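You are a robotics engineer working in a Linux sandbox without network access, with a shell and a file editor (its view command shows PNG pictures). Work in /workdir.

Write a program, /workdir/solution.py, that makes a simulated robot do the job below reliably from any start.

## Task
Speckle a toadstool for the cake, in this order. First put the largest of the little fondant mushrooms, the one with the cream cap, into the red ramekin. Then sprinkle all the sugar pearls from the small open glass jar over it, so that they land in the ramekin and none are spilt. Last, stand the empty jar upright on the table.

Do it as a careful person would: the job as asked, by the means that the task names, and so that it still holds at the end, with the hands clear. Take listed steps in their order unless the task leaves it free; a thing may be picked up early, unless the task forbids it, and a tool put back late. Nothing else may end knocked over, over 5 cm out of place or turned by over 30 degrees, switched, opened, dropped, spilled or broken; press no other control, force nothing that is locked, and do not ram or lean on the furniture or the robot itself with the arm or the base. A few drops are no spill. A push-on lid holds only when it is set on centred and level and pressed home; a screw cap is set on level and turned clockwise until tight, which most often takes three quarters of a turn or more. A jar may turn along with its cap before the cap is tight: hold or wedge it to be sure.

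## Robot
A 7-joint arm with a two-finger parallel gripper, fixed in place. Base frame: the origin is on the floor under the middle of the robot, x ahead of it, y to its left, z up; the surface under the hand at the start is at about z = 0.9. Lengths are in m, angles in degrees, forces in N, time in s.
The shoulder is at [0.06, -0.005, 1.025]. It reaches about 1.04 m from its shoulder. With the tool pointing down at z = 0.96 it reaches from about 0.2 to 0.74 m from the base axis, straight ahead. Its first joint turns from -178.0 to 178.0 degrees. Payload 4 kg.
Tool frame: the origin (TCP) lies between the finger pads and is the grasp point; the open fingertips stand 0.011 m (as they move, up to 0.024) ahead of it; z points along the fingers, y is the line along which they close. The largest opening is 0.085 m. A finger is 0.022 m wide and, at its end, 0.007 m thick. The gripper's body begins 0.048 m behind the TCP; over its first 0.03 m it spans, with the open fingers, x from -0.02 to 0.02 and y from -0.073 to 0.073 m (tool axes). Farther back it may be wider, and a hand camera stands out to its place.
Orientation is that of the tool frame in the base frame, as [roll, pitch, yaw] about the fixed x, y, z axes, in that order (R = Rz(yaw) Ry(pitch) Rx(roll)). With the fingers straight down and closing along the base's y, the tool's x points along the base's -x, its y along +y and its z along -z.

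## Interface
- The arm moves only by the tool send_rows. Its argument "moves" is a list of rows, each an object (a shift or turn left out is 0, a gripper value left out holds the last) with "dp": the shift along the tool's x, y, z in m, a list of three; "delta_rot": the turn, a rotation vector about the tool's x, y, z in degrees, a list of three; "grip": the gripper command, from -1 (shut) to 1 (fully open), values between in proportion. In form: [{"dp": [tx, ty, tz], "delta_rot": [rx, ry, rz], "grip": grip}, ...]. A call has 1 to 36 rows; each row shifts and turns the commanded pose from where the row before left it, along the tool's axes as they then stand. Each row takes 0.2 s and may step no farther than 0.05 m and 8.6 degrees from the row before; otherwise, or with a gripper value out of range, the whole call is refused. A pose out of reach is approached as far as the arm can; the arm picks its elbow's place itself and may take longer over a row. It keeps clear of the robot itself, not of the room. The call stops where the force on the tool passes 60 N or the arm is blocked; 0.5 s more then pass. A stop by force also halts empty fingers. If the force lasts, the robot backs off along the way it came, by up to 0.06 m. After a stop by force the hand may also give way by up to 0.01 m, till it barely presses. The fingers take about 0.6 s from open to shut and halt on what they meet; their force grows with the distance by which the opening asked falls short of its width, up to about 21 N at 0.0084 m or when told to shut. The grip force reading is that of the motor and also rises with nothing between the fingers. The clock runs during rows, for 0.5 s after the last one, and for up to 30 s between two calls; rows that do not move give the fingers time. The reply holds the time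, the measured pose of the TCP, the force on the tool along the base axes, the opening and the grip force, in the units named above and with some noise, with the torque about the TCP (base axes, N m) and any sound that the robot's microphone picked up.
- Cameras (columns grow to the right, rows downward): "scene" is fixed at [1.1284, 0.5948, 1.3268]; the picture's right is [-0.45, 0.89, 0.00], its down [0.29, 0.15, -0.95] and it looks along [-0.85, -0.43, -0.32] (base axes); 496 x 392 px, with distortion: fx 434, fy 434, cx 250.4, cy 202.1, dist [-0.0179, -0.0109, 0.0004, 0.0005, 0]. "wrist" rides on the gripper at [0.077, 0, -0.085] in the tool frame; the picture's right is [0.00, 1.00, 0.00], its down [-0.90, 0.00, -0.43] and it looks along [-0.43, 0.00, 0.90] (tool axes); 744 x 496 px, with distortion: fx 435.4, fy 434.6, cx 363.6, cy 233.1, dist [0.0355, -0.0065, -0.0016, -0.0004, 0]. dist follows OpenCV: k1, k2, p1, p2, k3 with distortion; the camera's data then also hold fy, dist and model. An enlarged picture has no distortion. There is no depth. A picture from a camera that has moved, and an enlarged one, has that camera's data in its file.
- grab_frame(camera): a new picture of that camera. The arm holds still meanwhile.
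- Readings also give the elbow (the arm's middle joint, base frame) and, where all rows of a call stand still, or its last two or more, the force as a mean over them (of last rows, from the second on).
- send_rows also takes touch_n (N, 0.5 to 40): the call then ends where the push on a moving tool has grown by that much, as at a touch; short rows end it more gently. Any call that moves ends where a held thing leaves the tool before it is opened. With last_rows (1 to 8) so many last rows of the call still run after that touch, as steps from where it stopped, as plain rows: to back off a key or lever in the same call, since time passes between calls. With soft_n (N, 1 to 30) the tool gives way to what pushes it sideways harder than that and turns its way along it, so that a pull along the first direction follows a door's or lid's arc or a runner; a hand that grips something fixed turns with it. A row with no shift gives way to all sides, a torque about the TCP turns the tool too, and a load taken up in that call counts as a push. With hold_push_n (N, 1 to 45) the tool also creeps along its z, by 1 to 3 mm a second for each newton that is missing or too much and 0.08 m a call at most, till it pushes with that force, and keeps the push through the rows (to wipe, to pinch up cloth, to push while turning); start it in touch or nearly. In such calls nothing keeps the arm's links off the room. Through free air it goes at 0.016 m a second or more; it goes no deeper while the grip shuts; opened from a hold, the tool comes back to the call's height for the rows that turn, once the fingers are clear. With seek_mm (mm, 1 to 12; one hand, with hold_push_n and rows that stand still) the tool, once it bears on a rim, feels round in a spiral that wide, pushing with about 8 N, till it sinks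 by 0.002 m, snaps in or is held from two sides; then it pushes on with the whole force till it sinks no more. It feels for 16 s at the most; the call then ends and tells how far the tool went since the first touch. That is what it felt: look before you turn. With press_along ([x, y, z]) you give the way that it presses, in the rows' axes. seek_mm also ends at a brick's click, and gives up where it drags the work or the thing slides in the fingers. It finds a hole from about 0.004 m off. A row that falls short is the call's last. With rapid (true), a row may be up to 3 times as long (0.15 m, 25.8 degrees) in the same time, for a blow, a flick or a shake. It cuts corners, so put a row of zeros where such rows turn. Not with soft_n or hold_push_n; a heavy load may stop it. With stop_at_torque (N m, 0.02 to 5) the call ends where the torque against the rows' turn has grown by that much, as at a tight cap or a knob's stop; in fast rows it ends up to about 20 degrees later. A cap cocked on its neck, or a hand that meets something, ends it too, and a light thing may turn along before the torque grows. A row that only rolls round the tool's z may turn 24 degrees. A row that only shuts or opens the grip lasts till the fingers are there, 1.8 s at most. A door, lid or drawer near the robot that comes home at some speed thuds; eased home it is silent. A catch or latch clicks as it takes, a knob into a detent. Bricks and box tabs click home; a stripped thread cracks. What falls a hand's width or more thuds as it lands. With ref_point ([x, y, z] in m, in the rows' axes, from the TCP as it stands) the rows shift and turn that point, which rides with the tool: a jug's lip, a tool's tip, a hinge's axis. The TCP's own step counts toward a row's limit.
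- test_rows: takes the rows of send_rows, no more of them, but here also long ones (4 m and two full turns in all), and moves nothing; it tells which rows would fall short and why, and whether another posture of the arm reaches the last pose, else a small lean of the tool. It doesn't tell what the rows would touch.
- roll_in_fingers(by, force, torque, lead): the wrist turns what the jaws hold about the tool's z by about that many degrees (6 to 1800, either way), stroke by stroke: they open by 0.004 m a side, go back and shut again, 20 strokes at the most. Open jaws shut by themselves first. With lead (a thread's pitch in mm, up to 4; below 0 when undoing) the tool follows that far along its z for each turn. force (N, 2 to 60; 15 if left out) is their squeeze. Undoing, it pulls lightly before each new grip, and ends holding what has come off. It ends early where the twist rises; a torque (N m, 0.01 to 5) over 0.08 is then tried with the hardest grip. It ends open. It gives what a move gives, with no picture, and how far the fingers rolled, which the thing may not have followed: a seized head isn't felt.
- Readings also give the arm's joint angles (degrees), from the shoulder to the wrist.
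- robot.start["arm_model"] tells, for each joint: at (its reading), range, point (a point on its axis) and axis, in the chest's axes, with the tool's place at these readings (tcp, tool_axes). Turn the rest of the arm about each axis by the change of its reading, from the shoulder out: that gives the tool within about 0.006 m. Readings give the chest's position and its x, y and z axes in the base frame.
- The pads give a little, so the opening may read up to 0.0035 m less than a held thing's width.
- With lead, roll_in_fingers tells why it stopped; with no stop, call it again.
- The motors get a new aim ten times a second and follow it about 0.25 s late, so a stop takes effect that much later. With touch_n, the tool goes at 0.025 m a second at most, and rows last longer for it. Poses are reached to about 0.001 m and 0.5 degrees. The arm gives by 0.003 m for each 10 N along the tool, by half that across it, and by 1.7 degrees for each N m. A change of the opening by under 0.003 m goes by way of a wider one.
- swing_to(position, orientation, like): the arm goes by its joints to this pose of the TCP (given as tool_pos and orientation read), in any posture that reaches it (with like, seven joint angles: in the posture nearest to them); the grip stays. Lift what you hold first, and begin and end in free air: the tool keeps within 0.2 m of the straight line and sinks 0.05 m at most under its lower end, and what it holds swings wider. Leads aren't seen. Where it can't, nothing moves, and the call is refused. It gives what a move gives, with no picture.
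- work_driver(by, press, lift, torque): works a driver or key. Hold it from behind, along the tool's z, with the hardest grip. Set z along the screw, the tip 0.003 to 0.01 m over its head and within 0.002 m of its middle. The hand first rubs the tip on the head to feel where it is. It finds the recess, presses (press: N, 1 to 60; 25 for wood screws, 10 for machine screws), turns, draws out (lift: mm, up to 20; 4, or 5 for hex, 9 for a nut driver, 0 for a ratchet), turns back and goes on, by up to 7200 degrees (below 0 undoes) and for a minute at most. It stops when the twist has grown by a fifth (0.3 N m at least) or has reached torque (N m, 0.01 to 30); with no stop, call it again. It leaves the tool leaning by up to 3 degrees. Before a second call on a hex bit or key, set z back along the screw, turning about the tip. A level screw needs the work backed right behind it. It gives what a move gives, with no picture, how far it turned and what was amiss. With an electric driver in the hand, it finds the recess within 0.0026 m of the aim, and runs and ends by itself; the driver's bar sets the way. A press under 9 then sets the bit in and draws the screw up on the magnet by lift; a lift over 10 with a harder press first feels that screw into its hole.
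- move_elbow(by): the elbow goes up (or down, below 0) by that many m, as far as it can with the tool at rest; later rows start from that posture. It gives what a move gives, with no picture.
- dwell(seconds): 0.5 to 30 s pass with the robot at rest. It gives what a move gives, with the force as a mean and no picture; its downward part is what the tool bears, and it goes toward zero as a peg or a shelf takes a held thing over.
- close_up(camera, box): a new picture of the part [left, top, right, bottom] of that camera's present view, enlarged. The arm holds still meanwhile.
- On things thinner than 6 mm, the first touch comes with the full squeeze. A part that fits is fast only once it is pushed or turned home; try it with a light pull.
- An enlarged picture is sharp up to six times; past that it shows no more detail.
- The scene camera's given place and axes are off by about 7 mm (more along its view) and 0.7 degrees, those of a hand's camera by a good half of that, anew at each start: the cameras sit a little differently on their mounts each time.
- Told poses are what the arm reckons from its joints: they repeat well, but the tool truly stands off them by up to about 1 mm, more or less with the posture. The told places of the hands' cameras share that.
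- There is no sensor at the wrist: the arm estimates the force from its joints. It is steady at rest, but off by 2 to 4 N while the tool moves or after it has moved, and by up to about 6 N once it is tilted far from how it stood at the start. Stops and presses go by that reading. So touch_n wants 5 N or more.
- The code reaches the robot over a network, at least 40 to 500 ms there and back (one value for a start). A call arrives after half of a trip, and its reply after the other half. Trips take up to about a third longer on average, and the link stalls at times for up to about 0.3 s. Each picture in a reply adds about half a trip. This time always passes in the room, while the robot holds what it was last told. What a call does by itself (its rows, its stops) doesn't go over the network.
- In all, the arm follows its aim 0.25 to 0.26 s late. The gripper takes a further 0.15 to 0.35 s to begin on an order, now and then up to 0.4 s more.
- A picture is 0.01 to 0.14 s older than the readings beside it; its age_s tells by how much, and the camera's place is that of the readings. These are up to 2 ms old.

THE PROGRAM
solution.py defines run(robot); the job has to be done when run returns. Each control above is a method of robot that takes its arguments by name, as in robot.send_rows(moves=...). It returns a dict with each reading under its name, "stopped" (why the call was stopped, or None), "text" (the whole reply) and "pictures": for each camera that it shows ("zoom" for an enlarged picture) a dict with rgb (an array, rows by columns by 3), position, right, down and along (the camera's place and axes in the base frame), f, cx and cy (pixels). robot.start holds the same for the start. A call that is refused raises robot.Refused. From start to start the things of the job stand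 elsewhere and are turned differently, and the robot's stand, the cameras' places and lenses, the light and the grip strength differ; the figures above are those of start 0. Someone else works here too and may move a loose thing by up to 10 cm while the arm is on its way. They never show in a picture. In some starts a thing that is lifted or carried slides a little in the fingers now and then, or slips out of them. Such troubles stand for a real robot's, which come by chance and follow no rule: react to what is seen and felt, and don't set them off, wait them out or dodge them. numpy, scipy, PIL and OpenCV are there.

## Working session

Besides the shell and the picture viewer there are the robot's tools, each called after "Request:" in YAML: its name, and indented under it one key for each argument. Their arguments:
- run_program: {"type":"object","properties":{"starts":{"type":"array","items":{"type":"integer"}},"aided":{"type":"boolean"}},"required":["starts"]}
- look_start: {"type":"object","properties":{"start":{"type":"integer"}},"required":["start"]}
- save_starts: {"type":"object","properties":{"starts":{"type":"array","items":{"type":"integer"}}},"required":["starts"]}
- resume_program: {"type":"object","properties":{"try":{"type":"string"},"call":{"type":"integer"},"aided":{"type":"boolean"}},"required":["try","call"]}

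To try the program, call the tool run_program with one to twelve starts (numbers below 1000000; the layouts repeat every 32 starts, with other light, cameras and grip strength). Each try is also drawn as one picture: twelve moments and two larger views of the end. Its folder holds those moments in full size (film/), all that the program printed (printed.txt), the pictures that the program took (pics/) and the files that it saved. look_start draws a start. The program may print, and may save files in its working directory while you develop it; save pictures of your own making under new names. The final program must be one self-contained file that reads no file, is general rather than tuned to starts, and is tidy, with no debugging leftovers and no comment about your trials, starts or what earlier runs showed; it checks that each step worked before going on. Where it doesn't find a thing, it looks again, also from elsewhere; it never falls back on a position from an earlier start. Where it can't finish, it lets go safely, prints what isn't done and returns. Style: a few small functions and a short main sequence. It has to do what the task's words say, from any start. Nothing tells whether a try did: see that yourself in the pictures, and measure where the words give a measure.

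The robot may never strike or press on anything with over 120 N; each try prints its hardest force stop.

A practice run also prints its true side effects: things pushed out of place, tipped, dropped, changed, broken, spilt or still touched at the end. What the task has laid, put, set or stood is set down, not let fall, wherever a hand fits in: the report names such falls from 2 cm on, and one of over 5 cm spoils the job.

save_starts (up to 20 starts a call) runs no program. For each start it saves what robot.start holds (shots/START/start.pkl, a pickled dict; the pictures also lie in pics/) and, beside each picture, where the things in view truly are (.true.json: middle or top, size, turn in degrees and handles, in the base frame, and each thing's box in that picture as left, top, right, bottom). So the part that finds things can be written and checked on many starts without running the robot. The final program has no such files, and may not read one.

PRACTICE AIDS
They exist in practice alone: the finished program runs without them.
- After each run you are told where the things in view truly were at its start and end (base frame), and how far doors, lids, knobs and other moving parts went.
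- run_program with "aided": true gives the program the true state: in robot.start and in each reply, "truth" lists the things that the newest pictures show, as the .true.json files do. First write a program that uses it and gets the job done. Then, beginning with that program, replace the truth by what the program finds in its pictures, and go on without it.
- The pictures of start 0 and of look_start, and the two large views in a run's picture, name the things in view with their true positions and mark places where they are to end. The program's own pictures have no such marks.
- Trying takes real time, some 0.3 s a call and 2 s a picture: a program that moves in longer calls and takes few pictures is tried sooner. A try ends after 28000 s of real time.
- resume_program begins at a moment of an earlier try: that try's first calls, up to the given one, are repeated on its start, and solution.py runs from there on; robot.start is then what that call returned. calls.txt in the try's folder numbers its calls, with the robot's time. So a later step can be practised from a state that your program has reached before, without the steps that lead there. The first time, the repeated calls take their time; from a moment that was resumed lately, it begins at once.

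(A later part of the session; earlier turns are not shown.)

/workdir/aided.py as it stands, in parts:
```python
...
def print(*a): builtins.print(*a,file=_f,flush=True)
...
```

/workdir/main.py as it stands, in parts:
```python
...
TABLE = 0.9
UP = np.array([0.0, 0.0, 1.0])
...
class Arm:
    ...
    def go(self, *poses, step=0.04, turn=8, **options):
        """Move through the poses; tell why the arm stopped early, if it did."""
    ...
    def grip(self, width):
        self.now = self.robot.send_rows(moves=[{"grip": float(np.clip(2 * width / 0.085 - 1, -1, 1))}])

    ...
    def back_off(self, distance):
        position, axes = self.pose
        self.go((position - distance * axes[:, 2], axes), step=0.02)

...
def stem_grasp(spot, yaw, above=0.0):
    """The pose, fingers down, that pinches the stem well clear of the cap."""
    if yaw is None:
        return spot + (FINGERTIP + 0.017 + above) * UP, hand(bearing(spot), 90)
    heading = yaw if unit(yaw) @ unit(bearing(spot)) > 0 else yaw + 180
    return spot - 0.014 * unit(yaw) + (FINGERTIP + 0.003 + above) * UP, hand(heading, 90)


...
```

Request:
resume_program:
  try: "048_start1050"
  call: 1

```text
start 1050: the program ran to its end; ended at 13 s after 11 calls; force stops 0; side effects: none; picture: runs/057_start1050/film.png
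truly, at the start (base frame, m): fondant mushroom middle [0.542, -0.009, 0.913], turned -150.0 degrees; ramekin middle [0.651, 0.279, 0.923], turned -142.0 degrees; open jar of sugar pearls middle [0.528, 0.112, 0.942], turned -53.0 degrees; work table top [0.544, 0.361, 0.9], turned 135.0 degrees; wide paintbrush middle [0.249, 0.247, 0.909], turned 63.0 degrees; unpainted meringue drop middle [0.276, 0.269, 0.909], turned 146.0 degrees; unpainted meringue drop middle [0.225, 0.268, 0.912], turned 143.0 degrees; unpainted meringue drop middle [0.26, 0.228, 0.91], turned 131.0 degrees; unpainted meringue drop middle [0.257, 0.313, 0.909], turned 147.0 degrees; meringue stem middle [0.242, 0.321, 0.906], turned 139.0 degrees; pink painted meringue drop middle [0.182, 0.269, 0.912], turned 131.0 degrees; unpainted meringue drop middle [0.189, 0.297, 0.91], turned 137.0 degrees; unpainted meringue mushroom cap middle [0.333, 0.334, 0.91], turned 137.0 degrees; meringue stem middle [0.173, 0.24, 0.909], turned 141.0 degrees; unpainted meringue drop middle [0.278, 0.358, 0.908], turned 129.0 degrees; unpainted meringue drop middle [0.244, 0.369, 0.912], turned 123.0 degrees
truly, at the end (base frame, m): fondant mushroom middle [0.542, -0.009, 0.913], turned -150.0 degrees; ramekin middle [0.651, 0.279, 0.923], turned -142.0 degrees; open jar of sugar pearls middle [0.528, 0.112, 0.942], turned -53.0 degrees; work table top [0.544, 0.361, 0.9], turned 135.0 degrees; white chocolate chunk middle [0.216, 0.073, 0.906], turned 147.0 degrees; meringue stem middle [0.173, 0.24, 0.909], turned 141.0 degrees; unpainted meringue drop middle [0.26, 0.228, 0.91], turned 131.0 degrees; wide paintbrush middle [0.249, 0.247, 0.909], turned 63.0 degrees; pink painted meringue drop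 middle [0.182, 0.269, 0.912], turned 131.0 degrees; unpainted meringue drop middle [0.225, 0.268, 0.912], turned 143.0 degrees; yellow painted meringue drop middle [0.135, 0.27, 0.915], turned 138.0 degrees; unpainted meringue drop middle [0.276, 0.269, 0.909], turned 146.0 degrees; unpainted meringue drop middle [0.189, 0.297, 0.91], turned 137.0 degrees; ganache lump middle [0.382, 0.089, 0.921], turned -173.0 degrees; paint plate middle [0.376, 0.159, 0.91], turned 135.0 degrees; unpainted meringue drop middle [0.257, 0.313, 0.909], turned 147.0 degrees
8.9 0.0131
dict_keys(['stopped', 'text', 'every row is in reach', 'pictures']) every row is in reach
dict_keys(['stopped', 'text', 'taken', 'pictures']) None None
dict_keys(['stopped', 'text', 'taken', 'pictures']) None None
dict_keys(['stopped', 'text', 'taken', 'pictures']) None None
None None
None None
None None
10.8 0.0092 dict_keys(['stopped', 'text', 't', 'tool_pos', 'orientation', 'ft_force', 'moment', 'opening', 'grip_force', 'joint angles', 'elbow', "joints allow a turn about the tool's z of", 'chest position', 'chest axes', 'pictures'])
12.0 0.0292
13.0 0.0292
```

```bash
cd /workdir; cat > solution.py <<'EOF'
import numpy as np, collections
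def run(robot):
    g=lambda w: 2*w/0.085-1
    for a,b in ((.0132,.0092),(.020,.0092),(.034,.0275)):
        o=[]
        for i in range(50):
            r0=robot.send_rows(moves=[{'grip':g(a)}])
            r=robot.send_rows(moves=[{'dp':[0,0,0.004*(-1)**i],'grip':g(b)}])
            r2=robot.dwell(seconds=0.5)
            o.append(f"{r['opening']*1e4:.0f}/{r['grip_force']:.0f}>{r2['opening']*1e4:.0f}@{r['t']-r0['t']:.1f}")
        print(a,b,*o)
EOF
```

```text
(no output)
```

Request:
resume_program:
  try: "048_start1052"
  call: 1

```text
start 1052: the program ran to its end; ended at 750 s after 450 calls; force stops 0; side effects: none; picture: runs/058_start1052/film.png
truly, at the start (base frame, m): fondant mushroom middle [0.511, 0.273, 0.913], turned 75.0 degrees; ramekin middle [0.691, -0.146, 0.923], turned 152.0 degrees; open jar of sugar pearls middle [0.703, 0.438, 0.942], turned -91.0 degrees; work table top [0.77, 0.01, 0.9], turned 0.0 degrees; grey fondant lump middle [0.271, 0.034, 0.914], turned 0.0 degrees; silicone leaf mould middle [0.332, 0.115, 0.908]; baking paper sheet middle [0.382, 0.12, 0.9], its own corners [[0.219, -0.07, 0.9], [0.545, -0.07, 0.904], [0.545, 0.31, 0.9], [0.219, 0.31, 0.9]], 100% lying open; cling film scrap middle [0.492, 0.106, 0.903], its own corners [[0.473, 0.065, 0.906], [0.537, 0.109, 0.901], [0.507, 0.146, 0.907], [0.447, 0.104, 0.907]], 92% lying open; blue plunger middle [0.426, 0.216, 0.931], slid to -0.0 (shut 0.0, open 0.005); white chocolate button middle [0.463, 0.185, 0.904], turned 0.0 degrees; white chocolate button middle [0.507, 0.171, 0.904], turned 0.0 degrees; white chocolate button middle [0.481, 0.188, 0.904], turned 0.0 degrees; white chocolate button middle [0.451, 0.202, 0.904],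 turned 0.0 degrees; flower plunger mould middle [0.426, 0.216, 0.913], turned 0.0 degrees; white chocolate button middle [0.494, 0.198, 0.904], turned 0.0 degrees; fondant acorn middle [0.331, 0.229, 0.906], turned 0.0 degrees
truly, at the end (base frame, m): fondant mushroom middle [0.511, 0.273, 0.913], turned 75.0 degrees; ramekin middle [0.691, -0.146, 0.923], turned 152.0 degrees; open jar of sugar pearls middle [0.703, 0.438, 0.942], turned -91.0 degrees; work table top [0.77, 0.01, 0.9], turned 0.0 degrees; cling film scrap middle [0.174, 0.168, 0.905], its own corners [[0.14, 0.159, 0.918], [0.194, 0.136, 0.903], [0.212, 0.177, 0.904], [0.152, 0.193, 0.904]], 75% lying open; fondant bracket fungus middle [0.258, 0.233, 0.903], turned 0.0 degrees; grey fondant lump middle [0.271, 0.034, 0.914], turned 0.0 degrees; silicone leaf mould middle [0.332, 0.115, 0.908]; fondant bracket fungus middle [0.29, 0.25, 0.903], turned 0.0 degrees; fondant acorn middle [0.331, 0.229, 0.906], turned 0.0 degrees; toothpick middle [0.271, 0.309, 0.901], turned 76.0 degrees; baking paper sheet middle [0.382, 0.12, 0.9], its own corners [[0.219, -0.07, 0.9], [0.545, -0.07, 0.904], [0.545, 0.31, 0.9], [0.219, 0.31, 0.9]], 100% lying open; flower plunger mould middle [0.426, 0.216, 0.913], turned 0.0 degrees; fondant mushroom middle [0.399, 0.263, 0.91], turned -156.0 degrees; icing lump middle [0.314, 0.354, 0.906], turned -61.0 degrees; icing spatula middle [0.271, 0.377, 0.907], turned -61.0 degrees
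truly, parts that move: blue plunger slides from 0 (shut) to 5 (open) mm: -0 at the start, -0 to -0 on the way, -0 at the end
0.0132 0.0092 87/0>87@1.7 95/0>95@1.8 95/0>95@1.8 95/0>95@1.8 95/0>95@1.7 95/0>95@1.8 95/0>95@1.8 95/0>95@1.7 95/0>95@1.7 95/0>95@1.8 95/0>95@1.9 95/0>95@1.7 95/0>95@1.9 95/0>95@1.8 92/0>92@1.7 87/0>87@1.9 87/0>87@1.7 92/0>87@2.1 87/0>87@1.8 95/0>95@1.7 101/0>101@1.9 101/0>101@1.7 87/0>87@1.7 87/0>87@1.7 101/0>101@1.7 101/0>101@1.7 101/0>101@1.8 101/0>101@1.7 87/0>87@1.7 87/0>87@1.8 87/0>87@1.7 157/3>95@1.8 87/0>87@1.8 87/0>87@1.7 87/0>87@1.8 207/2>92@2.0 92/0>92@1.7 92/0>92@1.7 95/0>95@1.9 92/0>92@1.7 87/0>87@1.7 87/0>87@1.7 95/0>95@1.7 95/0>95@1.9 95/0>95@1.7 95/0>95@1.7 95/0>95@2.3 95/0>95@1.7 92/0>92@1.8 95/0>95@1.8
0.02 0.0092 87/0>87@1.7 101/0>101@1.7 101/0>101@1.8 101/0>101@1.8 101/0>101@1.8 101/0>101@1.7 101/0>101@1.8 101/0>101@1.8 101/0>101@1.8 101/0>101@1.7 101/0>101@1.7 101/0>101@1.7 101/0>101@1.7 101/0>101@1.8 101/0>101@1.7 101/0>101@1.7 101/0>101@1.7 101/0>101@1.8 101/0>101@1.7 101/0>101@1.7 101/0>101@1.8 101/0>101@1.7 101/0>101@1.8 101/0>101@1.7 101/0>101@1.7 101/0>101@1.8 101/0>101@1.8 101/0>101@1.8 101/0>101@1.8 101/0>101@1.7 101/0>101@1.7 101/0>101@1.8 101/0>101@1.7 101/0>101@1.7 101/0>101@1.8 101/0>101@1.8 101/0>101@1.7 101/0>101@1.8 101/0>101@1.7 101/0>101@1.8 101/0>101@1.8 101/0>101@1.8 101/0>101@1.7 101/0>101@1.7 101/0>101@1.8 101/0>101@1.7 101/0>101@1.9 101/0>101@1.7 101/0>101@1.8 101/0>101@1.7
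0.034 0.0275 280/0>280@1.8 280/0>280@1.7 280/0>280@1.8 280/0>280@1.7 280/0>280@1.7 280/0>280@1.7 277/0>277@1.7 277/0>277@1.7 277/0>277@1.7 277/0>277@1.7 277/0>277@1.8 277/0>277@1.7 280/0>280@1.9 280/0>280@1.7 308/1>277@2.0 277/0>277@1.7 277/0>277@1.9 277/0>277@1.7 277/0>277@1.7 277/0>277@1.7 280/0>280@1.7 280/0>280@1.7 280/0>280@1.7 280/0>280@1.8 280/0>280@1.8 280/0>280@1.9 280/0>280@1.7 280/0>280@1.8 280/0>280@1.8 280/0>280@1.7 280/0>280@1.7 280/0>280@1.8 280/0>280@1.7 280/0>280@1.7 280/0>280@1.8 280/0>280@1.8 280/0>280@1.9 280/0>280@1.7 280/0>280@1.8 277/0>277@1.7 277/0>277@1.7 280/0>280@1.8 280/0>280@1.8 277/0>277@1.7 277/0>277@1.7 277/0>277@1.8 277/0>277@1.9 277/0>277@1.8 277/0>277@1.8 280/0>280@1.7
```

```bash
cd /workdir; cat > solution.py <<'EOF'
import numpy as np, collections
def run(robot):
    g=lambda w: 2*w/0.085-1
    f=open('d.txt','w')
    rng=np.random.default_rng(1)
    for i in range(700):
        a=rng.uniform(.0125,.018) if i%2 else rng.uniform(.018,.04); b=0.0092
        r0=robot.send_rows(moves=[{'grip':g(a)}])
        r=robot.send_rows(moves=[{'grip':g(b)}])
        print(a,r0['opening'],r0['t'],b,r['opening'],r['grip_force'],r['t'],file=f)
EOF
```

```text
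(no output)
```

Request:
resume_program:
  try: "048_start1027"
  call: 1

```text
start 1027: the program ran to its end; ended at 1630 s after 1400 calls; force stops 0; side effects: none; picture: runs/059_start1027/film.png
truly, at the start (base frame, m): fondant mushroom middle [0.506, 0.027, 0.913], turned -150.0 degrees; ramekin middle [0.697, 0.389, 0.923], turned -40.0 degrees; open jar of sugar pearls middle [0.269, 0.033, 0.942], turned -151.0 degrees; work table top [0.509, 0.396, 0.9], turned 135.0 degrees; wide paintbrush middle [0.214, 0.283, 0.909], turned 63.0 degrees; unpainted meringue drop middle [0.241, 0.305, 0.909], turned 146.0 degrees; unpainted meringue drop middle [0.224, 0.263, 0.91], turned 131.0 degrees; unpainted meringue drop middle [0.19, 0.304, 0.912], turned 143.0 degrees; unpainted meringue drop middle [0.222, 0.348, 0.909], turned 147.0 degrees; meringue stem middle [0.206, 0.356, 0.906], turned 139.0 degrees; pink painted meringue drop middle [0.146, 0.304, 0.912], turned 131.0 degrees; unpainted meringue drop middle [0.153, 0.333, 0.91], turned 137.0 degrees; unpainted meringue mushroom cap middle [0.297, 0.37, 0.91], turned 137.0 degrees; meringue stem middle [0.138, 0.276, 0.909], turned 141.0 degrees; unpainted meringue drop middle [0.243, 0.394, 0.908], turned 129.0 degrees; unpainted meringue drop middle [0.209, 0.404, 0.912], turned 123.0 degrees
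truly, at the end (base frame, m): fondant mushroom middle [0.506, 0.027, 0.913], turned -150.0 degrees; ramekin middle [0.697, 0.389, 0.923], turned -40.0 degrees; open jar of sugar pearls middle [0.269, 0.033, 0.942], turned -151.0 degrees; work table top [0.509, 0.396, 0.9], turned 135.0 degrees; white chocolate chunk middle [0.181, 0.109, 0.906], turned 147.0 degrees; unpainted meringue drop middle [0.224, 0.263, 0.91], turned 131.0 degrees; ganache lump middle [0.347, 0.125, 0.921], turned -173.0 degrees; meringue stem middle [0.138, 0.276, 0.909], turned 141.0 degrees; paint plate middle [0.341, 0.194, 0.91], turned 135.0 degrees; wide paintbrush middle [0.214, 0.283, 0.909], turned 63.0 degrees; unpainted meringue drop middle [0.19, 0.304, 0.912], turned 143.0 degrees; unpainted meringue drop middle [0.241, 0.305, 0.909], turned 146.0 degrees; chocolatey teaspoon middle [0.395, 0.115, 0.924], turned 119.0 degrees; pink painted meringue drop middle [0.146, 0.304, 0.912], turned 131.0 degrees; yellow painted meringue drop middle [0.1, 0.305, 0.915], turned 138.0 degrees; unpainted meringue drop middle [0.153, 0.333, 0.91], turned 137.0 degrees
```

```bash
cd /workdir; cat > pl.py <<'EOF'
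import sys,numpy as np,cv2
def scatter(x,y,xr,yr,title,W=1300,H=330,c=None):
    im=np.full((H,W,3),255,np.uint8)
    X=lambda v:int(50+(v-xr[0])/(xr[1]-xr[0])*(W-60)); Y=lambda v:int(H-25-(v-yr[0])/(yr[1]-yr[0])*(H-45))
    for v in np.linspace(*xr[:2],xr[2]): cv2.line(im,(X(v),20),(X(v),H-25),(225,225,225)); cv2.putText(im,f'{v:g}',(X(v)-10,H-8),0,0.4,(0,0,0))
    for v in np.linspace(*yr[:2],yr[2]): cv2.line(im,(50,Y(v)),(W-10,Y(v)),(225,225,225)); cv2.putText(im,f'{v:g}',(5,Y(v)+4),0,0.4,(0,0,0))
    for i,(a,b) in enumerate(zip(x,y)): cv2.circle(im,(X(a),Y(np.clip(b,*yr[:2]))),2,(0,0,220) if c is not None and c[i] else (200,60,0),-1)
    cv2.putText(im,title,(60,14),0,0.5,(0,0,0)); return im
if __name__=='__main__':
    d=np.loadtxt(sys.argv[1]); r=np.random.default_rng(0); j=lambda s:r.uniform(-s,s,len(d))
    dur=d[:,6]-d[:,2]
    cv2.imwrite('m.png',np.vstack([scatter(d[:,1]*1e3+j(.08),dur+j(.03),(12,40,29),(0.6,2.4,10),'duration vs start reading'),
      scatter(d[:,1]*1e3+j(.08),d[:,4]*1e3+j(.06),(12,40,29),(7,12,6),'landing vs start reading',c=dur>1.45),
      scatter(d[:,0]*1e3,(d[:,1]-d[:,0])*1e3+j(.03),(12,40,29),(-2,2,5),'opening error vs asked')]))
EOF
python pl.py runs/059_start1027/d.txt
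```

```text
(no output)
```

View /workdir/m.png

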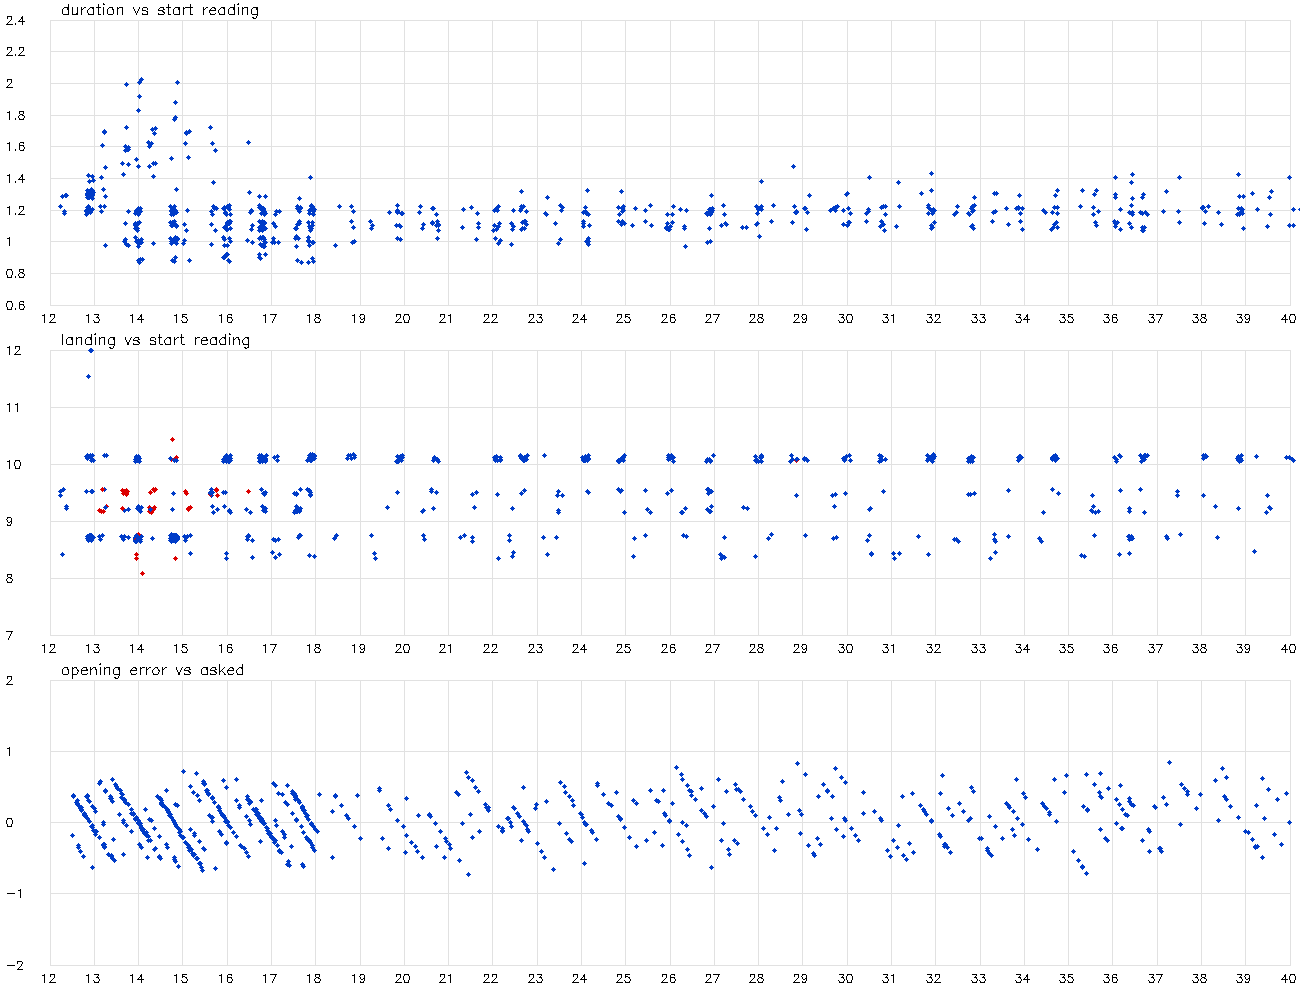

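```bash
cd /workdir; cat lift.sh; for d in runs/043_start1029 runs/044_start1029 runs/045_start1029 runs/046_start1029; do echo "== $d"; grep -n -A8 "arm.reach(stem_grasp(spot, yaw), step=0.005" $d/solution.py | head -9 | cut -c1-140; head -c 600 $d/printed.txt; echo; done
```

```text
(sed '/^def run(robot)/,$d' main.py; cat <<EOF
import pickle
def run(robot):
    arm=Arm(robot); rng=np.random.default_rng(1)
    def show(): return f"{arm.now['opening']*1e4:.0f}/{arm.now['grip_force']:.1f}"
    def true():
        r=robot.grab_frame(camera='wrist'); v=View(r['pictures']['wrist'],arm.camera,arm.now['opening'])
        return [t for t in r['truth'] if t['name']=='fondant mushroom' and t['size'][0]>=0.033][0],v
    arm.grip(0); print('strength',show()); arm.grip(0.085)
    arm.look_from(np.array([0.5,0.02,1.28]),90); t,v=true()
    arm.camera.table_tints+=np.median(v.tints()[v.clear][::20],axis=0)
    home=np.r_[t['centre'][:2],TABLE]; out=[]
    for i in range($1):
        spot=np.r_[t['centre'][:2],TABLE]+np.r_[rng.normal(0,.0006,2),0]; yaw=t['yaw']+180+rng.normal(0,3)
        if t['tilt']>30: print('tilted'); break
        arm.grip(0.026); arm.go(stem_grasp(spot,yaw,0.085)); arm.go(stem_grasp(spot,yaw,0.025),step=0.02); arm.go(stem_grasp(spot,yaw),step=0.005,touch_n=7)
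        for n,w in enumerate($2):
            arm.grip(w+0.004); arm.grip(w)
            if arm.now['grip_force']>$3 and arm.now['opening']<0.011:
                arm.now=robot.dwell(seconds=1.5)
                if arm.now['grip_force']>$3 and arm.now['opening']<0.011: break
                print('x',end='')
        s=show(); p,R=arm.pose; held=(np.vstack(mushroom_shape(yaw))+spot-p)@R
        arm.go(stem_grasp(spot,yaw,0.058),step=0.015); arm.go(stem_grasp(spot+[0,-.12,0],yaw+20,0.058),step=0.03); arm.go(stem_grasp(home,30,0.058),step=0.03)
        s2=show(); t,v=true(); ok=t['centre'][2]>0.95; p,R=arm.pose
        c=v.sample(cream(v),(held@R.T+p)[None,:420]).mean()
        print(f"{n}:{s}>{s2[3:]}"+('' if ok else 'LOST'),end=' ')
        if ok: arm.go(stem_grasp(home,30,0.001),step=0.01)
        arm.grip(0.026); arm.back_off(0.06); t,v=true()
        if i<0: p,R=arm.pose; print(f"(empty {v.sample(cream(v),(held@R.T+p)[None,:420]).mean():.2f})",end=' ')
        if apart(np.array(t['centre']),home)>0.015: print('gone'); break
EOF
) > solution.py
== runs/043_start1029
470:    arm.reach(stem_grasp(spot, yaw), step=0.005, touch_n=7)
471-    for _ in range(3):
472-        arm.grip(0.0125)
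473-        arm.grip(0.008)
474-        if pinching(arm) and arm.now["grip_force"] < 7:
475-            position, axes = arm.pose
476-            return (np.vstack(mushroom_shape(yaw)) + spot - position) @ axes
477-    raise Trouble("the mushroom is not in the fingers")
478-
87:96/1.1>96/1.2 96:92/1.4>92/1.7 94:96/2.8>92/2.2 86:92/2.7>92/5.4 87:96/1.8>96/1.6 92:96/1.3>96/0.5 98:92/1.6>92/1.6 87:92/2.8>92/3.6 93:96/3.5>92/2.6 94:96/1.0>96/0.7 93:96/0.9>96/0.8 88:96/1.3>92/1.6 90:96/1.3>96/1.6 90:96/0.9>96/0.9 90:96/2.4>92/1.7 88:96/1.2>96/0.8 96:96/0.9>96/1.2 87:92/2.2>92/2.1 96:96/0.9>96/1.1 98:96/1.0>96/0.9 91:92/2.7>92/3.3 94:96/3.1>92/2.6 95:96/2.2>92/1.4 87:96/1.2>92/1.2 95:96/1.0>96/1.5 93:96/1.0>96/0.7 87:96/0.9>96/0.6 91:92/3.1>92/2.8 95:92/1.0>92/0.9 98:96/1.1>92/1.5 98:96/1.1>96/0.7 98:92/1.6>92/1.9 95:96/1.1>96/0.6 98:96/1.4>96/1.5 93:96/0.9>96/0.9 87:96
== runs/044_start1029
475:    arm.reach(stem_grasp(spot, yaw), step=0.005, touch_n=7)
476-    for width in STEM_WIDTH * np.linspace(0.98, 0.76, 28):
477-        arm.grip(width + 0.004)
478-        arm.grip(width)
479-        if pinching(arm) and 1.2 < arm.now["grip_force"] < 7:
480-            position, axes = arm.pose
481-            return (np.vstack(mushroom_shape(yaw)) + spot - position) @ axes
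482-    raise Trouble("the mushroom is not in the fingers")
483-
Attempt 1: short
Attempt 2: short
Attempt 3: short
Attempt 4: short
Attempt 5: short
Not done: the pearls are not all poured.

== runs/045_start1029
475:    arm.reach(stem_grasp(spot, yaw), step=0.005, touch_n=7)
476-    for width in STEM_WIDTH * np.linspace(0.98, 0.76, 28):
477-        arm.grip(width + 0.004)
478-        arm.grip(width)
479-        if pinching(arm) and 1.2 < arm.now["grip_force"] < 7:
480-            position, axes = arm.pose
481-            return (np.vstack(mushroom_shape(yaw)) + spot - position) @ axes
482-    raise Trouble("the mushroom is not in the fingers")
483-
strength 0/33.9
86:92/3.1>0.1LOSTc0.0 (empty 0.01) 87:92/2.7>2.3c0.7 (empty 0.05) 85:92/2.4>2.6c0.7 93:96/3.1>2.3c0.7 85:83/21.4>17.9c0.6 79:89/5.4>4.5c0.7 84:89/3.8>3.1c0.6 82:106/2.5>0.5c0.6 87:83/2.1>2.0c0.6 83:83/2.6>3.5c0.7 86:89/2.2>2.3c0.7 84:83/2.6>2.4c0.7 79:83/3.6>4.1c0.6 83:83/2.3>2.2c0.7 81:83/3.6>3.6c0.6 83:83/2.2>2.8c0.7 83:83/2.8>2.4c0.7 83:83/2.4>2.7c0.7 83:83/4.6>4.1c0.7 78:83/3.0>3.1c0.7 79:83/2.7>0.1LOSTc0.0 87:83/3.0>2.5c0.6 
== runs/046_start1029
475:    arm.reach(stem_grasp(spot, yaw), step=0.005, touch_n=7)
476-    for width in STEM_WIDTH * np.linspace(0.98, 0.76, 28):
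477-        arm.grip(width + 0.004)
478-        arm.grip(width)
479-        if pinching(arm) and 1.2 < arm.now["grip_force"] < 7:
480-            position, axes = arm.pose
481-            return (np.vstack(mushroom_shape(yaw)) + spot - position) @ axes
482-    raise Trouble("the mushroom is not in the fingers")
483-
strength 0/33.9
23:92/3.1>2.8 16:92/3.0>3.5 2:92/3.3>2.9 21:92/2.0>1.5 15:92/2.8>2.9 1:92/2.9>2.7 x23:92/3.0>2.5 xx24:92/2.9>3.3 16:92/1.7>1.2 12:92/2.9>2.9 17:92/4.4>3.9 20:92/1.7>1.6 x17:92/1.9>1.3 21:92/2.0>1.8 15:92/1.8>1.6 11:92/1.5>1.4 13:92/3.2>3.3 1:92/2.2>2.0 11:92/1.6>1.7 x24:92/3.2>2.7 10:92/2.5>1.9 11:92/2.4>2.8 9:92/2.4>2.2 17:92/3.8>3.7 x12:92/3.6>3.6 x20:92/2.0>1.6 16:92/2.3>1.7 x24:92/3.0>3.0 
```

```bash
cd /workdir; python - <<'EOF'
import numpy as np, collections
d=np.loadtxt('runs/059_start1027/d.txt'); dur=d[:,6]-d[:,2]
for s in np.unique(d[:,1]):
    m=d[:,1]==s
    if s<0.0262: print(f"{s*1e3:.1f} n={m.sum()} long={np.sum(dur[m]>1.45)}",dict(sorted(collections.Counter((d[m,4]*1e3).round(1).tolist()).items())))
m=d[:,1]>0.017; print(sorted(collections.Counter((d[m,4]*1e3).round(1).tolist()).items()))
EOF
```

```text
12.3 n=6 long=0 {8.4: 1, 9.2: 2, 9.5: 3}
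12.9 n=35 long=0 {8.7: 16, 9.5: 3, 10.1: 13, 11.5: 1, 17.1: 1, 23.2: 1}
13.2 n=12 long=5 {8.7: 3, 9.2: 5, 9.5: 2, 10.1: 2}
13.7 n=16 long=9 {8.7: 5, 9.2: 3, 9.5: 8}
14.0 n=45 long=6 {8.1: 1, 8.4: 2, 8.7: 27, 9.2: 5, 10.1: 10}
14.3 n=11 long=9 {8.7: 1, 9.2: 6, 9.5: 4}
14.8 n=51 long=5 {8.4: 1, 8.7: 41, 9.2: 1, 9.5: 1, 10.1: 6, 10.4: 1}
15.1 n=11 long=5 {8.4: 1, 8.7: 5, 9.2: 3, 9.5: 2}
15.7 n=13 long=4 {9.2: 3, 9.5: 10}
16.0 n=34 long=0 {8.4: 2, 9.2: 4, 9.5: 2, 10.1: 26}
16.5 n=9 long=1 {8.4: 1, 8.7: 5, 9.2: 2, 9.5: 1}
16.8 n=50 long=0 {9.2: 4, 9.5: 5, 10.1: 41}
17.1 n=9 long=0 {8.4: 3, 8.7: 3, 10.1: 3}
17.6 n=19 long=0 {8.7: 3, 9.2: 12, 9.5: 4}
17.9 n=31 long=0 {8.4: 2, 9.5: 5, 10.1: 24}
18.5 n=2 long=0 {8.7: 2}
18.8 n=7 long=0 {10.1: 7}
19.3 n=3 long=0 {8.4: 2, 8.7: 1}
19.6 n=1 long=0 {9.2: 1}
19.9 n=12 long=0 {9.5: 1, 10.1: 11}
20.4 n=4 long=0 {8.7: 2, 9.2: 2}
20.7 n=11 long=0 {9.2: 1, 9.5: 3, 10.1: 7}
21.3 n=2 long=0 {8.7: 2}
21.6 n=5 long=0 {8.7: 2, 9.2: 1, 9.5: 2}
22.1 n=13 long=0 {8.4: 1, 9.5: 1, 10.1: 11}
22.4 n=5 long=0 {8.4: 2, 8.7: 2, 9.2: 1}
22.7 n=13 long=0 {9.5: 2, 10.1: 11}
23.2 n=3 long=0 {8.4: 1, 8.7: 1, 10.1: 1}
23.5 n=6 long=0 {8.7: 1, 9.2: 2, 9.5: 3}
24.1 n=16 long=0 {9.5: 2, 10.1: 14}
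24.9 n=13 long=0 {9.2: 1, 9.5: 3, 10.1: 9}
25.2 n=2 long=0 {8.4: 1, 8.7: 1}
25.5 n=4 long=0 {8.7: 1, 9.2: 2, 9.5: 1}
26.0 n=11 long=0 {9.5: 2, 10.1: 9}
[(8.4, 30), (8.7, 54), (9.2, 49), (9.5, 51), (10.1, 223)]
```

```bash
cd /workdir; cat > st.sh <<'EOS'
(sed '/^def run(robot)/,$d' main.py; cat <<EOF
def run(robot):
    import collections
    arm=Arm(robot); rng=np.random.default_rng(${3:-0}); f=open('d.txt','w')
    def pic(n): cv2.imwrite(n+'.png',robot.close_up(camera='wrist',box=[300,250,420,350])['pictures']['zoom']['rgb'][...,::-1])
    arm.grip(0.02); pic('p00')
    for k,(b,n) in enumerate([$1]):
        o=[]
        for i in range(n):
            a=$2
            arm.grip(a); r0=arm.now; arm.grip(b); r=arm.now
            print(a,r0['opening'],r0['t'],b,r['opening'],r['grip_force'],r['t'],file=f); o.append((r['opening'],r['grip_force'],r['t']-r0['t']))
        o=np.array(o); print(b,'max dur %.1f'%o[:,2].max(),*[f"{u*1e4:.0f}:n{(o[:,0]==u).sum()},f{np.median(o[o[:,0]==u,1]):.1f}-{o[o[:,0]==u,1].max():.1f}" for u in np.unique(o[:,0])],'held %.2f'%(o[:,1]>1.4).mean())
        arm.grip(0.02); pic('p%02d'%(k+1))
        if (o[-30:,1]>1.0).mean()<0.01: break
    arm.back_off(0.06)
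EOF
) > solution.py
EOS
sh st.sh "(.0092,100),(.0092,100),(.0090,100),(.0090,100),(.0088,100),(.0088,100),(.0086,100),(.0086,100)" "rng.uniform(.020,.026)"
```

```text
(no output)
```

Request:
resume_program:
  try: "028_start1029"
  call: 29

```text
start 1029: the program ran to its end; ended at 341 s after 205 calls; force stops 0; side effects: none; picture: runs/060_start1029/film.png
truly, at the start (base frame, m): fondant mushroom middle [0.506, -0.044, 0.913], turned -150.0 degrees; ramekin middle [0.605, 0.324, 0.923], turned -135.0 degrees; open jar of sugar pearls middle [0.32, -0.069, 0.942], turned 93.0 degrees; work table top [0.509, 0.325, 0.9], turned 135.0 degrees; ganache lump middle [0.347, 0.054, 0.921], turned -173.0 degrees; chocolatey teaspoon middle [0.395, 0.044, 0.924], turned 119.0 degrees; fine paintbrush middle [0.49, -0.092, 0.904], turned -170.0 degrees; paint plate middle [0.341, 0.124, 0.91], turned 135.0 degrees; fondant mushroom middle [0.545, -0.057, 0.907], turned 155.0 degrees; fondant mushroom middle [0.56, -0.024, 0.908], turned -39.0 degrees; white chocolate button middle [0.556, 0.0, 0.904], turned 135.0 degrees; phone side button middle [0.466, -0.209, 0.905], slid to -0.0 (shut 0.0, open 0.001); blue plunger middle [0.607, -0.064, 0.931], slid to -0.0 (shut 0.0, open 0.005); white chocolate button middle [0.571, -0.003, 0.904], turned 135.0 degrees; white chocolate chunk middle [0.181, 0.038, 0.906], turned 147.0 degrees; white chocolate button middle [0.581, 0.026, 0.904], turned 135.0 degrees
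truly, at the end (base frame, m): fondant mushroom middle [0.505, -0.044, 0.913], turned -151.0 degrees; ramekin middle [0.605, 0.324, 0.923], turned -135.0 degrees; open jar of sugar pearls middle [0.32, -0.069, 0.942], turned 93.0 degrees; work table top [0.509, 0.325, 0.9], turned 135.0 degrees; fine paintbrush middle [0.49, -0.092, 0.904], turned -170.0 degrees; fondant mushroom middle [0.545, -0.057, 0.907], turned 155.0 degrees; fondant mushroom middle [0.56, -0.024, 0.908], turned -39.0 degrees; white chocolate button middle [0.556, 0.0, 0.904], turned 135.0 degrees; white chocolate button middle [0.571, -0.003, 0.904], turned 135.0 degrees; blue plunger middle [0.607, -0.064, 0.931], slid to -0.0 (shut 0.0, open 0.005); white chocolate button middle [0.588, -0.005, 0.904], turned 135.0 degrees; fondant mushroom middle [0.592, -0.116, 0.91], turned -21.0 degrees; flower plunger mould middle [0.607, -0.064, 0.913], turned 135.0 degrees; white chocolate button middle [0.602, -0.015, 0.904], turned 135.0 degrees; white chocolate button middle [0.581, 0.026, 0.904], turned 135.0 degrees; chocolatey teaspoon middle [0.395, 0.044, 0.924], turned 119.0 degrees
truly, parts that move: phone side button slides from 0 (shut) to 1 (open) mm: -0 at the start, -0 to -0 on the way, -0 at the end; blue plunger slides from 0 (shut) to 5 (open) mm: -0 at the start, -0 to -0 on the way, -0 at the end
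0.0092 max dur 1.8 92:n3,f2.3-3.3 99:n97,f0.0-0.2 held 0.03
```

```bash
cd /workdir; sed -i '/mean()<0.01: break/d' st.sh; sh st.sh "(.0091,60),(.0090,60),(.0089,60),(.0088,60),(.0087,60),(.0086,60),(.0085,60),(.0084,60),(.0083,60),(.0082,60),(.0081,60),(.0080,60)" "rng.uniform(.020,.026)"
```

```text
(no output)
```

Request:
resume_program:
  try: "028_start1029"
  call: 29

```text
start 1029: the program ran to its end; ended at 2121 s after 1467 calls; force stops 0; side effects: none; picture: runs/061_start1029/film.png
truly, at the start (base frame, m): fondant mushroom middle [0.506, -0.044, 0.913], turned -150.0 degrees; ramekin middle [0.605, 0.324, 0.923], turned -135.0 degrees; open jar of sugar pearls middle [0.32, -0.069, 0.942], turned 93.0 degrees; work table top [0.509, 0.325, 0.9], turned 135.0 degrees; ganache lump middle [0.347, 0.054, 0.921], turned -173.0 degrees; chocolatey teaspoon middle [0.395, 0.044, 0.924], turned 119.0 degrees; fine paintbrush middle [0.49, -0.092, 0.904], turned -170.0 degrees; paint plate middle [0.341, 0.124, 0.91], turned 135.0 degrees; fondant mushroom middle [0.545, -0.057, 0.907], turned 155.0 degrees; fondant mushroom middle [0.56, -0.024, 0.908], turned -39.0 degrees; white chocolate button middle [0.556, 0.0, 0.904], turned 135.0 degrees; phone side button middle [0.466, -0.209, 0.905], slid to -0.0 (shut 0.0, open 0.001); blue plunger middle [0.607, -0.064, 0.931], slid to -0.0 (shut 0.0, open 0.005); white chocolate button middle [0.571, -0.003, 0.904], turned 135.0 degrees; white chocolate chunk middle [0.181, 0.038, 0.906], turned 147.0 degrees; white chocolate button middle [0.581, 0.026, 0.904], turned 135.0 degrees
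truly, at the end (base frame, m): fondant mushroom middle [0.501, -0.046, 0.913], turned -150.0 degrees; ramekin middle [0.605, 0.324, 0.923], turned -135.0 degrees; open jar of sugar pearls middle [0.32, -0.069, 0.942], turned 93.0 degrees; work table top [0.509, 0.325, 0.9], turned 135.0 degrees; fine paintbrush middle [0.49, -0.092, 0.904], turned -170.0 degrees; fondant mushroom middle [0.545, -0.057, 0.907], turned 155.0 degrees; fondant mushroom middle [0.56, -0.024, 0.908], turned -39.0 degrees; white chocolate button middle [0.556, 0.0, 0.904], turned 134.0 degrees; white chocolate button middle [0.571, -0.003, 0.904], turned 135.0 degrees; blue plunger middle [0.606, -0.063, 0.931], slid to -0.0 (shut 0.0, open 0.005); white chocolate button middle [0.588, -0.005, 0.904], turned 136.0 degrees; fondant mushroom middle [0.592, -0.116, 0.91], turned -21.0 degrees; flower plunger mould middle [0.606, -0.063, 0.913], turned 135.0 degrees; white chocolate button middle [0.602, -0.015, 0.904], turned 135.0 degrees; white chocolate button middle [0.582, 0.026, 0.904], turned 135.0 degrees; chocolatey teaspoon middle [0.395, 0.044, 0.924], turned 119.0 degrees
truly, parts that move: phone side button slides from 0 (shut) to 1 (open) mm: -0 at the start, -0 to -0 on the way, -0 at the end; blue plunger slides from 0 (shut) to 5 (open) mm: -0 at the start, -0 to -0 on the way, -0 at the end
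0.0091 max dur 1.7 92:n5,f3.3-3.6 99:n55,f0.0-0.2 held 0.08
0.009 max dur 1.7 92:n14,f3.0-4.1 96:n13,f0.0-1.1 99:n33,f0.1-0.2 held 0.22
0.0089 max dur 1.6 92:n32,f3.3-4.8 96:n20,f0.2-1.1 99:n8,f0.1-0.2 held 0.52
0.0088 max dur 1.8 92:n56,f4.3-5.1 96:n4,f0.3-0.6 held 0.93
0.0087 max dur 1.8 92:n60,f4.4-5.4 held 1.00
0.0086 max dur 1.6 92:n60,f4.5-5.2 held 1.00
0.0085 max dur 1.9 92:n60,f4.4-5.2 held 1.00
0.0084 max dur 1.8 92:n60,f4.8-5.4 held 1.00
0.0083 max dur 1.6 92:n60,f4.8-5.2 held 1.00
0.0082 max dur 1.8 92:n60,f4.7-5.4 held 1.00
0.0081 max dur 1.8 92:n60,f4.6-5.3 held 1.00
0.008 max dur 1.8 92:n60,f4.7-5.3 held 1.00
```

```bash
cd /workdir; cat > st2.sh <<'EOS'
(sed '/^def run(robot)/,$d' main.py; cat <<EOF
def run(robot):
    arm=Arm(robot); rng=np.random.default_rng(${2:-0}); f=open('d.txt','w'); p,R=arm.pose
    def pic(n): cv2.imwrite(n+'.png',robot.close_up(camera='wrist',box=[300,250,420,350])['pictures']['zoom']['rgb'][...,::-1])
    arm.grip(0.02); pic('p00')
    for k,(b,n,phase,off) in enumerate([$1]):
        o=[]
        for i in range(n):
            a=rng.uniform(.020,.026)
            if phase: arm.grip(a+rng.uniform(.004,.007))
            arm.grip(a)
            if off: arm.go((p+R[:,1]*rng.uniform(-off,off),R))
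            r0=arm.now; arm.grip(b); r=arm.now
            print(a,r0['opening'],r0['t'],b,r['opening'],r['grip_force'],r['t'],file=f); o.append((r['opening'],r['grip_force'],r['t']-r0['t']))
            if r['grip_force']>12: print('EVENT',k,i,r0['opening'],r['opening'],r['grip_force']); break
        o=np.array(o); print(b,phase,off,'max dur %.1f'%o[:,2].max(),*[f"{u*1e4:.0f}:n{(o[:,0]==u).sum()},f{np.median(o[o[:,0]==u,1]):.1f}-{o[o[:,0]==u,1].max():.1f}" for u in np.unique(o[:,0])],'held %.2f'%(o[:,1]>1.4).mean())
        arm.grip(0.02); pic('p%02d'%(k+1))
        if o[:,1].max()>12: break
    arm.back_off(0.06)
EOF
) > solution.py
EOS
sh st2.sh "(.0092,60,1,0.0015),(.0090,60,1,0.0015),(.0088,60,1,0.0015),(.0086,60,1,0.0015),(.0084,60,1,0.0015),(.0082,60,1,0.0015),(.0080,60,0,0.0015),(.0080,60,1,0)"
```

```text
(no output)
```

Request:
resume_program:
  try: "028_start1029"
  call: 29

```text
start 1029: the program ran to its end; ended at 2528 s after 1819 calls; force stops 0; side effects: none; picture: runs/062_start1029/film.png
truly, at the start (base frame, m): fondant mushroom middle [0.506, -0.044, 0.913], turned -150.0 degrees; ramekin middle [0.605, 0.324, 0.923], turned -135.0 degrees; open jar of sugar pearls middle [0.32, -0.069, 0.942], turned 93.0 degrees; work table top [0.509, 0.325, 0.9], turned 135.0 degrees; ganache lump middle [0.347, 0.054, 0.921], turned -173.0 degrees; chocolatey teaspoon middle [0.395, 0.044, 0.924], turned 119.0 degrees; fine paintbrush middle [0.49, -0.092, 0.904], turned -170.0 degrees; paint plate middle [0.341, 0.124, 0.91], turned 135.0 degrees; fondant mushroom middle [0.545, -0.057, 0.907], turned 155.0 degrees; fondant mushroom middle [0.56, -0.024, 0.908], turned -39.0 degrees; white chocolate button middle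 [0.556, 0.0, 0.904], turned 135.0 degrees; phone side button middle [0.466, -0.209, 0.905], slid to -0.0 (shut 0.0, open 0.001); blue plunger middle [0.607, -0.064, 0.931], slid to -0.0 (shut 0.0, open 0.005); white chocolate button middle [0.571, -0.003, 0.904], turned 135.0 degrees; white chocolate chunk middle [0.181, 0.038, 0.906], turned 147.0 degrees; white chocolate button middle [0.581, 0.026, 0.904], turned 135.0 degrees
truly, at the end (base frame, m): fondant mushroom middle [0.518, -0.033, 0.913], turned -126.0 degrees; ramekin middle [0.605, 0.324, 0.923], turned -135.0 degrees; open jar of sugar pearls middle [0.32, -0.069, 0.942], turned 93.0 degrees; work table top [0.509, 0.325, 0.9], turned 135.0 degrees; fine paintbrush middle [0.49, -0.092, 0.904], turned -170.0 degrees; fondant mushroom middle [0.545, -0.057, 0.907], turned 155.0 degrees; fondant mushroom middle [0.56, -0.024, 0.908], turned -39.0 degrees; white chocolate button middle [0.556, 0.0, 0.904], turned 135.0 degrees; white chocolate button middle [0.571, -0.003, 0.904], turned 135.0 degrees; blue plunger middle [0.607, -0.064, 0.931], slid to -0.0 (shut 0.0, open 0.005); white chocolate button middle [0.588, -0.005, 0.904], turned 135.0 degrees; flower plunger mould middle [0.607, -0.064, 0.913], turned 135.0 degrees; fondant mushroom middle [0.592, -0.116, 0.91], turned -21.0 degrees; white chocolate button middle [0.602, -0.015, 0.904], turned 135.0 degrees; white chocolate button middle [0.581, 0.026, 0.904], turned 135.0 degrees; chocolatey teaspoon middle [0.395, 0.044, 0.924], turned 119.0 degrees
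truly, parts that move: phone side button slides from 0 (shut) to 1 (open) mm: -0 at the start, -0 to -0 on the way, -0 at the end; blue plunger slides from 0 (shut) to 5 (open) mm: -0 at the start, -0 to -0 on the way, -0 at the end
0.0092 1 0.0015 max dur 1.8 92:n18,f2.3-3.5 96:n11,f0.8-2.3 99:n31,f0.1-0.3 held 0.32
0.009 1 0.0015 max dur 1.8 83:n1,f0.1-0.1 89:n3,f0.1-0.2 92:n16,f2.2-4.0 96:n12,f0.1-1.8 99:n28,f0.1-0.1 held 0.23
0.0088 1 0.0015 max dur 1.8 79:n11,f0.1-0.2 83:n13,f0.1-0.2 89:n12,f0.1-0.2 92:n14,f0.1-0.2 96:n10,f0.1-0.1 held 0.00
0.0086 1 0.0015 max dur 1.8 76:n10,f0.1-0.2 79:n18,f0.1-0.2 83:n7,f0.1-0.2 89:n11,f0.1-0.2 92:n9,f0.1-0.2 96:n5,f0.0-0.1 held 0.00
0.0084 1 0.0015 max dur 1.6 73:n1,f0.1-0.1 76:n9,f0.1-0.2 79:n8,f0.1-0.2 83:n17,f0.0-0.2 89:n10,f0.1-0.1 92:n15,f0.1-0.2 held 0.00
0.0082 1 0.0015 max dur 1.6 73:n12,f0.1-0.1 76:n14,f0.0-0.2 79:n7,f0.1-0.1 83:n10,f0.1-0.2 89:n15,f0.0-0.2 92:n2,f0.1-0.1 held 0.00
0.008 0 0.0015 max dur 1.9 69:n1,f0.1-0.1 73:n9,f0.0-0.2 76:n9,f0.1-0.1 79:n21,f0.1-0.2 83:n8,f0.0-0.2 89:n12,f0.1-0.1 held 0.00
0.008 1 0 max dur 1.7 69:n5,f0.0-0.1 73:n12,f0.1-0.1 76:n11,f0.1-0.2 79:n13,f0.1-0.2 83:n12,f0.1-0.3 89:n7,f0.1-0.1 held 0.00
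```

```bash
cd /workdir; cat > st3.sh <<'EOS'
(sed '/^def run(robot)/,$d' main.py; cat <<EOF
def run(robot):
    import collections
    arm=Arm(robot); rng=np.random.default_rng(${3:-0}); f=open('d.txt','w'); p,R=arm.pose
    def pic(n): cv2.imwrite(n+'.png',robot.close_up(camera='wrist',box=[300,250,420,350])['pictures']['zoom']['rgb'][...,::-1])
    def true():
        r=robot.grab_frame(camera='wrist')
        return [t for t in r['truth'] if t['name']=='fondant mushroom' and t['size'][0]>=0.033][0]
    arm.grip(0.02); pic('p00'); C=collections.Counter(); N=[]; F=[]; low=0; home=None
    for i in range($2):
        if i%6==0:
            arm.grip(0.026); t=true(); spot=np.r_[t['centre'][:2],TABLE]; yaw=t['yaw']+180
            if home is None: home=spot,yaw
            p,R=stem_grasp(spot,yaw); arm.go((p,R),step=0.005)
        a=rng.uniform(.024,.027)
        arm.grip(a+rng.uniform(.004,.007)); arm.grip(a)
        arm.go((p+R[:,1]*rng.uniform(-.0015,.0015),R))
        for n,b in enumerate($1):
            if n: arm.grip(${4:-0.024})
            r0=arm.now; arm.grip(b); r=arm.now
            print(i,n,r0['opening'],b,r['opening'],r['grip_force'],r['t']-r0['t'],file=f)
            if r['grip_force']>1.4 and r['opening']<0.011: break
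        N.append(n); F.append(r['grip_force']); C[round(r['opening']*1e4)]+=1
        if i%6==5 and r['grip_force']>1.4:
            q,Q=arm.pose; arm.go((q+0.004*UP,Q),stem_grasp(*home,0.004),stem_grasp(*home),step=0.01)
        low=low+1 if r['opening']<0.0087 else 0
        if r['grip_force']>12 or low>2: print('EVENT',i,n,r0['opening'],r['opening'],r['grip_force']); break
    print('trials',len(N),'closings',np.bincount(N),'force',np.percentile(F,[0,10,50,90,100]),dict(C))
    arm.grip(0.02); pic('p01'); arm.back_off(0.06)
EOF
) > solution.py
EOS
sh st3.sh "[.008]" 150
```

```text
(no output)
```

Request:
resume_program:
  try: "028_start1029"
  call: 29
  aided: true

```text
start 1029: the program ran to its end; ended at 67 s after 12 calls; force stops 0; side effects: fondant mushroom broken; picture: runs/063_start1029/film.png
truly, at the start (base frame, m): fondant mushroom middle [0.506, -0.044, 0.913], turned -150.0 degrees; ramekin middle [0.605, 0.324, 0.923], turned -135.0 degrees; open jar of sugar pearls middle [0.32, -0.069, 0.942], turned 93.0 degrees; work table top [0.509, 0.325, 0.9], turned 135.0 degrees; ganache lump middle [0.347, 0.054, 0.921], turned -173.0 degrees; chocolatey teaspoon middle [0.395, 0.044, 0.924], turned 119.0 degrees; fine paintbrush middle [0.49, -0.092, 0.904], turned -170.0 degrees; paint plate middle [0.341, 0.124, 0.91], turned 135.0 degrees; fondant mushroom middle [0.545, -0.057, 0.907], turned 155.0 degrees; fondant mushroom middle [0.56, -0.024, 0.908], turned -39.0 degrees; white chocolate button middle [0.556, 0.0, 0.904], turned 135.0 degrees; phone side button middle [0.466, -0.209, 0.905], slid to -0.0 (shut 0.0, open 0.001); blue plunger middle [0.607, -0.064, 0.931], slid to -0.0 (shut 0.0, open 0.005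); white chocolate button middle [0.571, -0.003, 0.904], turned 135.0 degrees; white chocolate chunk middle [0.181, 0.038, 0.906], turned 147.0 degrees; white chocolate button middle [0.581, 0.026, 0.904], turned 135.0 degrees
truly, at the end (base frame, m): fondant mushroom middle [0.506, -0.042, 0.913], turned -147.0 degrees; ramekin middle [0.605, 0.324, 0.923], turned -135.0 degrees; open jar of sugar pearls middle [0.32, -0.069, 0.942], turned 93.0 degrees; work table top [0.509, 0.325, 0.9], turned 135.0 degrees; fine paintbrush middle [0.49, -0.092, 0.904], turned -170.0 degrees; fondant mushroom middle [0.545, -0.057, 0.907], turned 155.0 degrees; fondant mushroom middle [0.56, -0.024, 0.908], turned -39.0 degrees; white chocolate button middle [0.556, 0.0, 0.904], turned 135.0 degrees; white chocolate button middle [0.571, -0.003, 0.904], turned 135.0 degrees; blue plunger middle [0.607, -0.064, 0.931], slid to -0.0 (shut 0.0, open 0.005); white chocolate button middle [0.588, -0.005, 0.904], turned 135.0 degrees; fondant mushroom middle [0.592, -0.116, 0.91], turned -21.0 degrees; flower plunger mould middle [0.607, -0.064, 0.913], turned 135.0 degrees; white chocolate button middle [0.602, -0.015, 0.904], turned 135.0 degrees; white chocolate button middle [0.581, 0.026, 0.904], turned 135.0 degrees; chocolatey teaspoon middle [0.395, 0.044, 0.924], turned 119.0 degrees
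truly, parts that move: phone side button slides from 0 (shut) to 1 (open) mm: -0 at the start, -0 to -0 on the way, -0 at the end; blue plunger slides from 0 (shut) to 5 (open) mm: -0 at the start, -0 to -0 on the way, -0 at the end
EVENT 0 0 0.0264 0.0079 20.6
trials 1 closings [1] force [20.6 20.6 20.6 20.6 20.6] {79: 1}
```

```bash
cd /workdir; sh st3.sh "np.arange(.0092,.0075,-.0002)" 200
```

```text
(no output)
```

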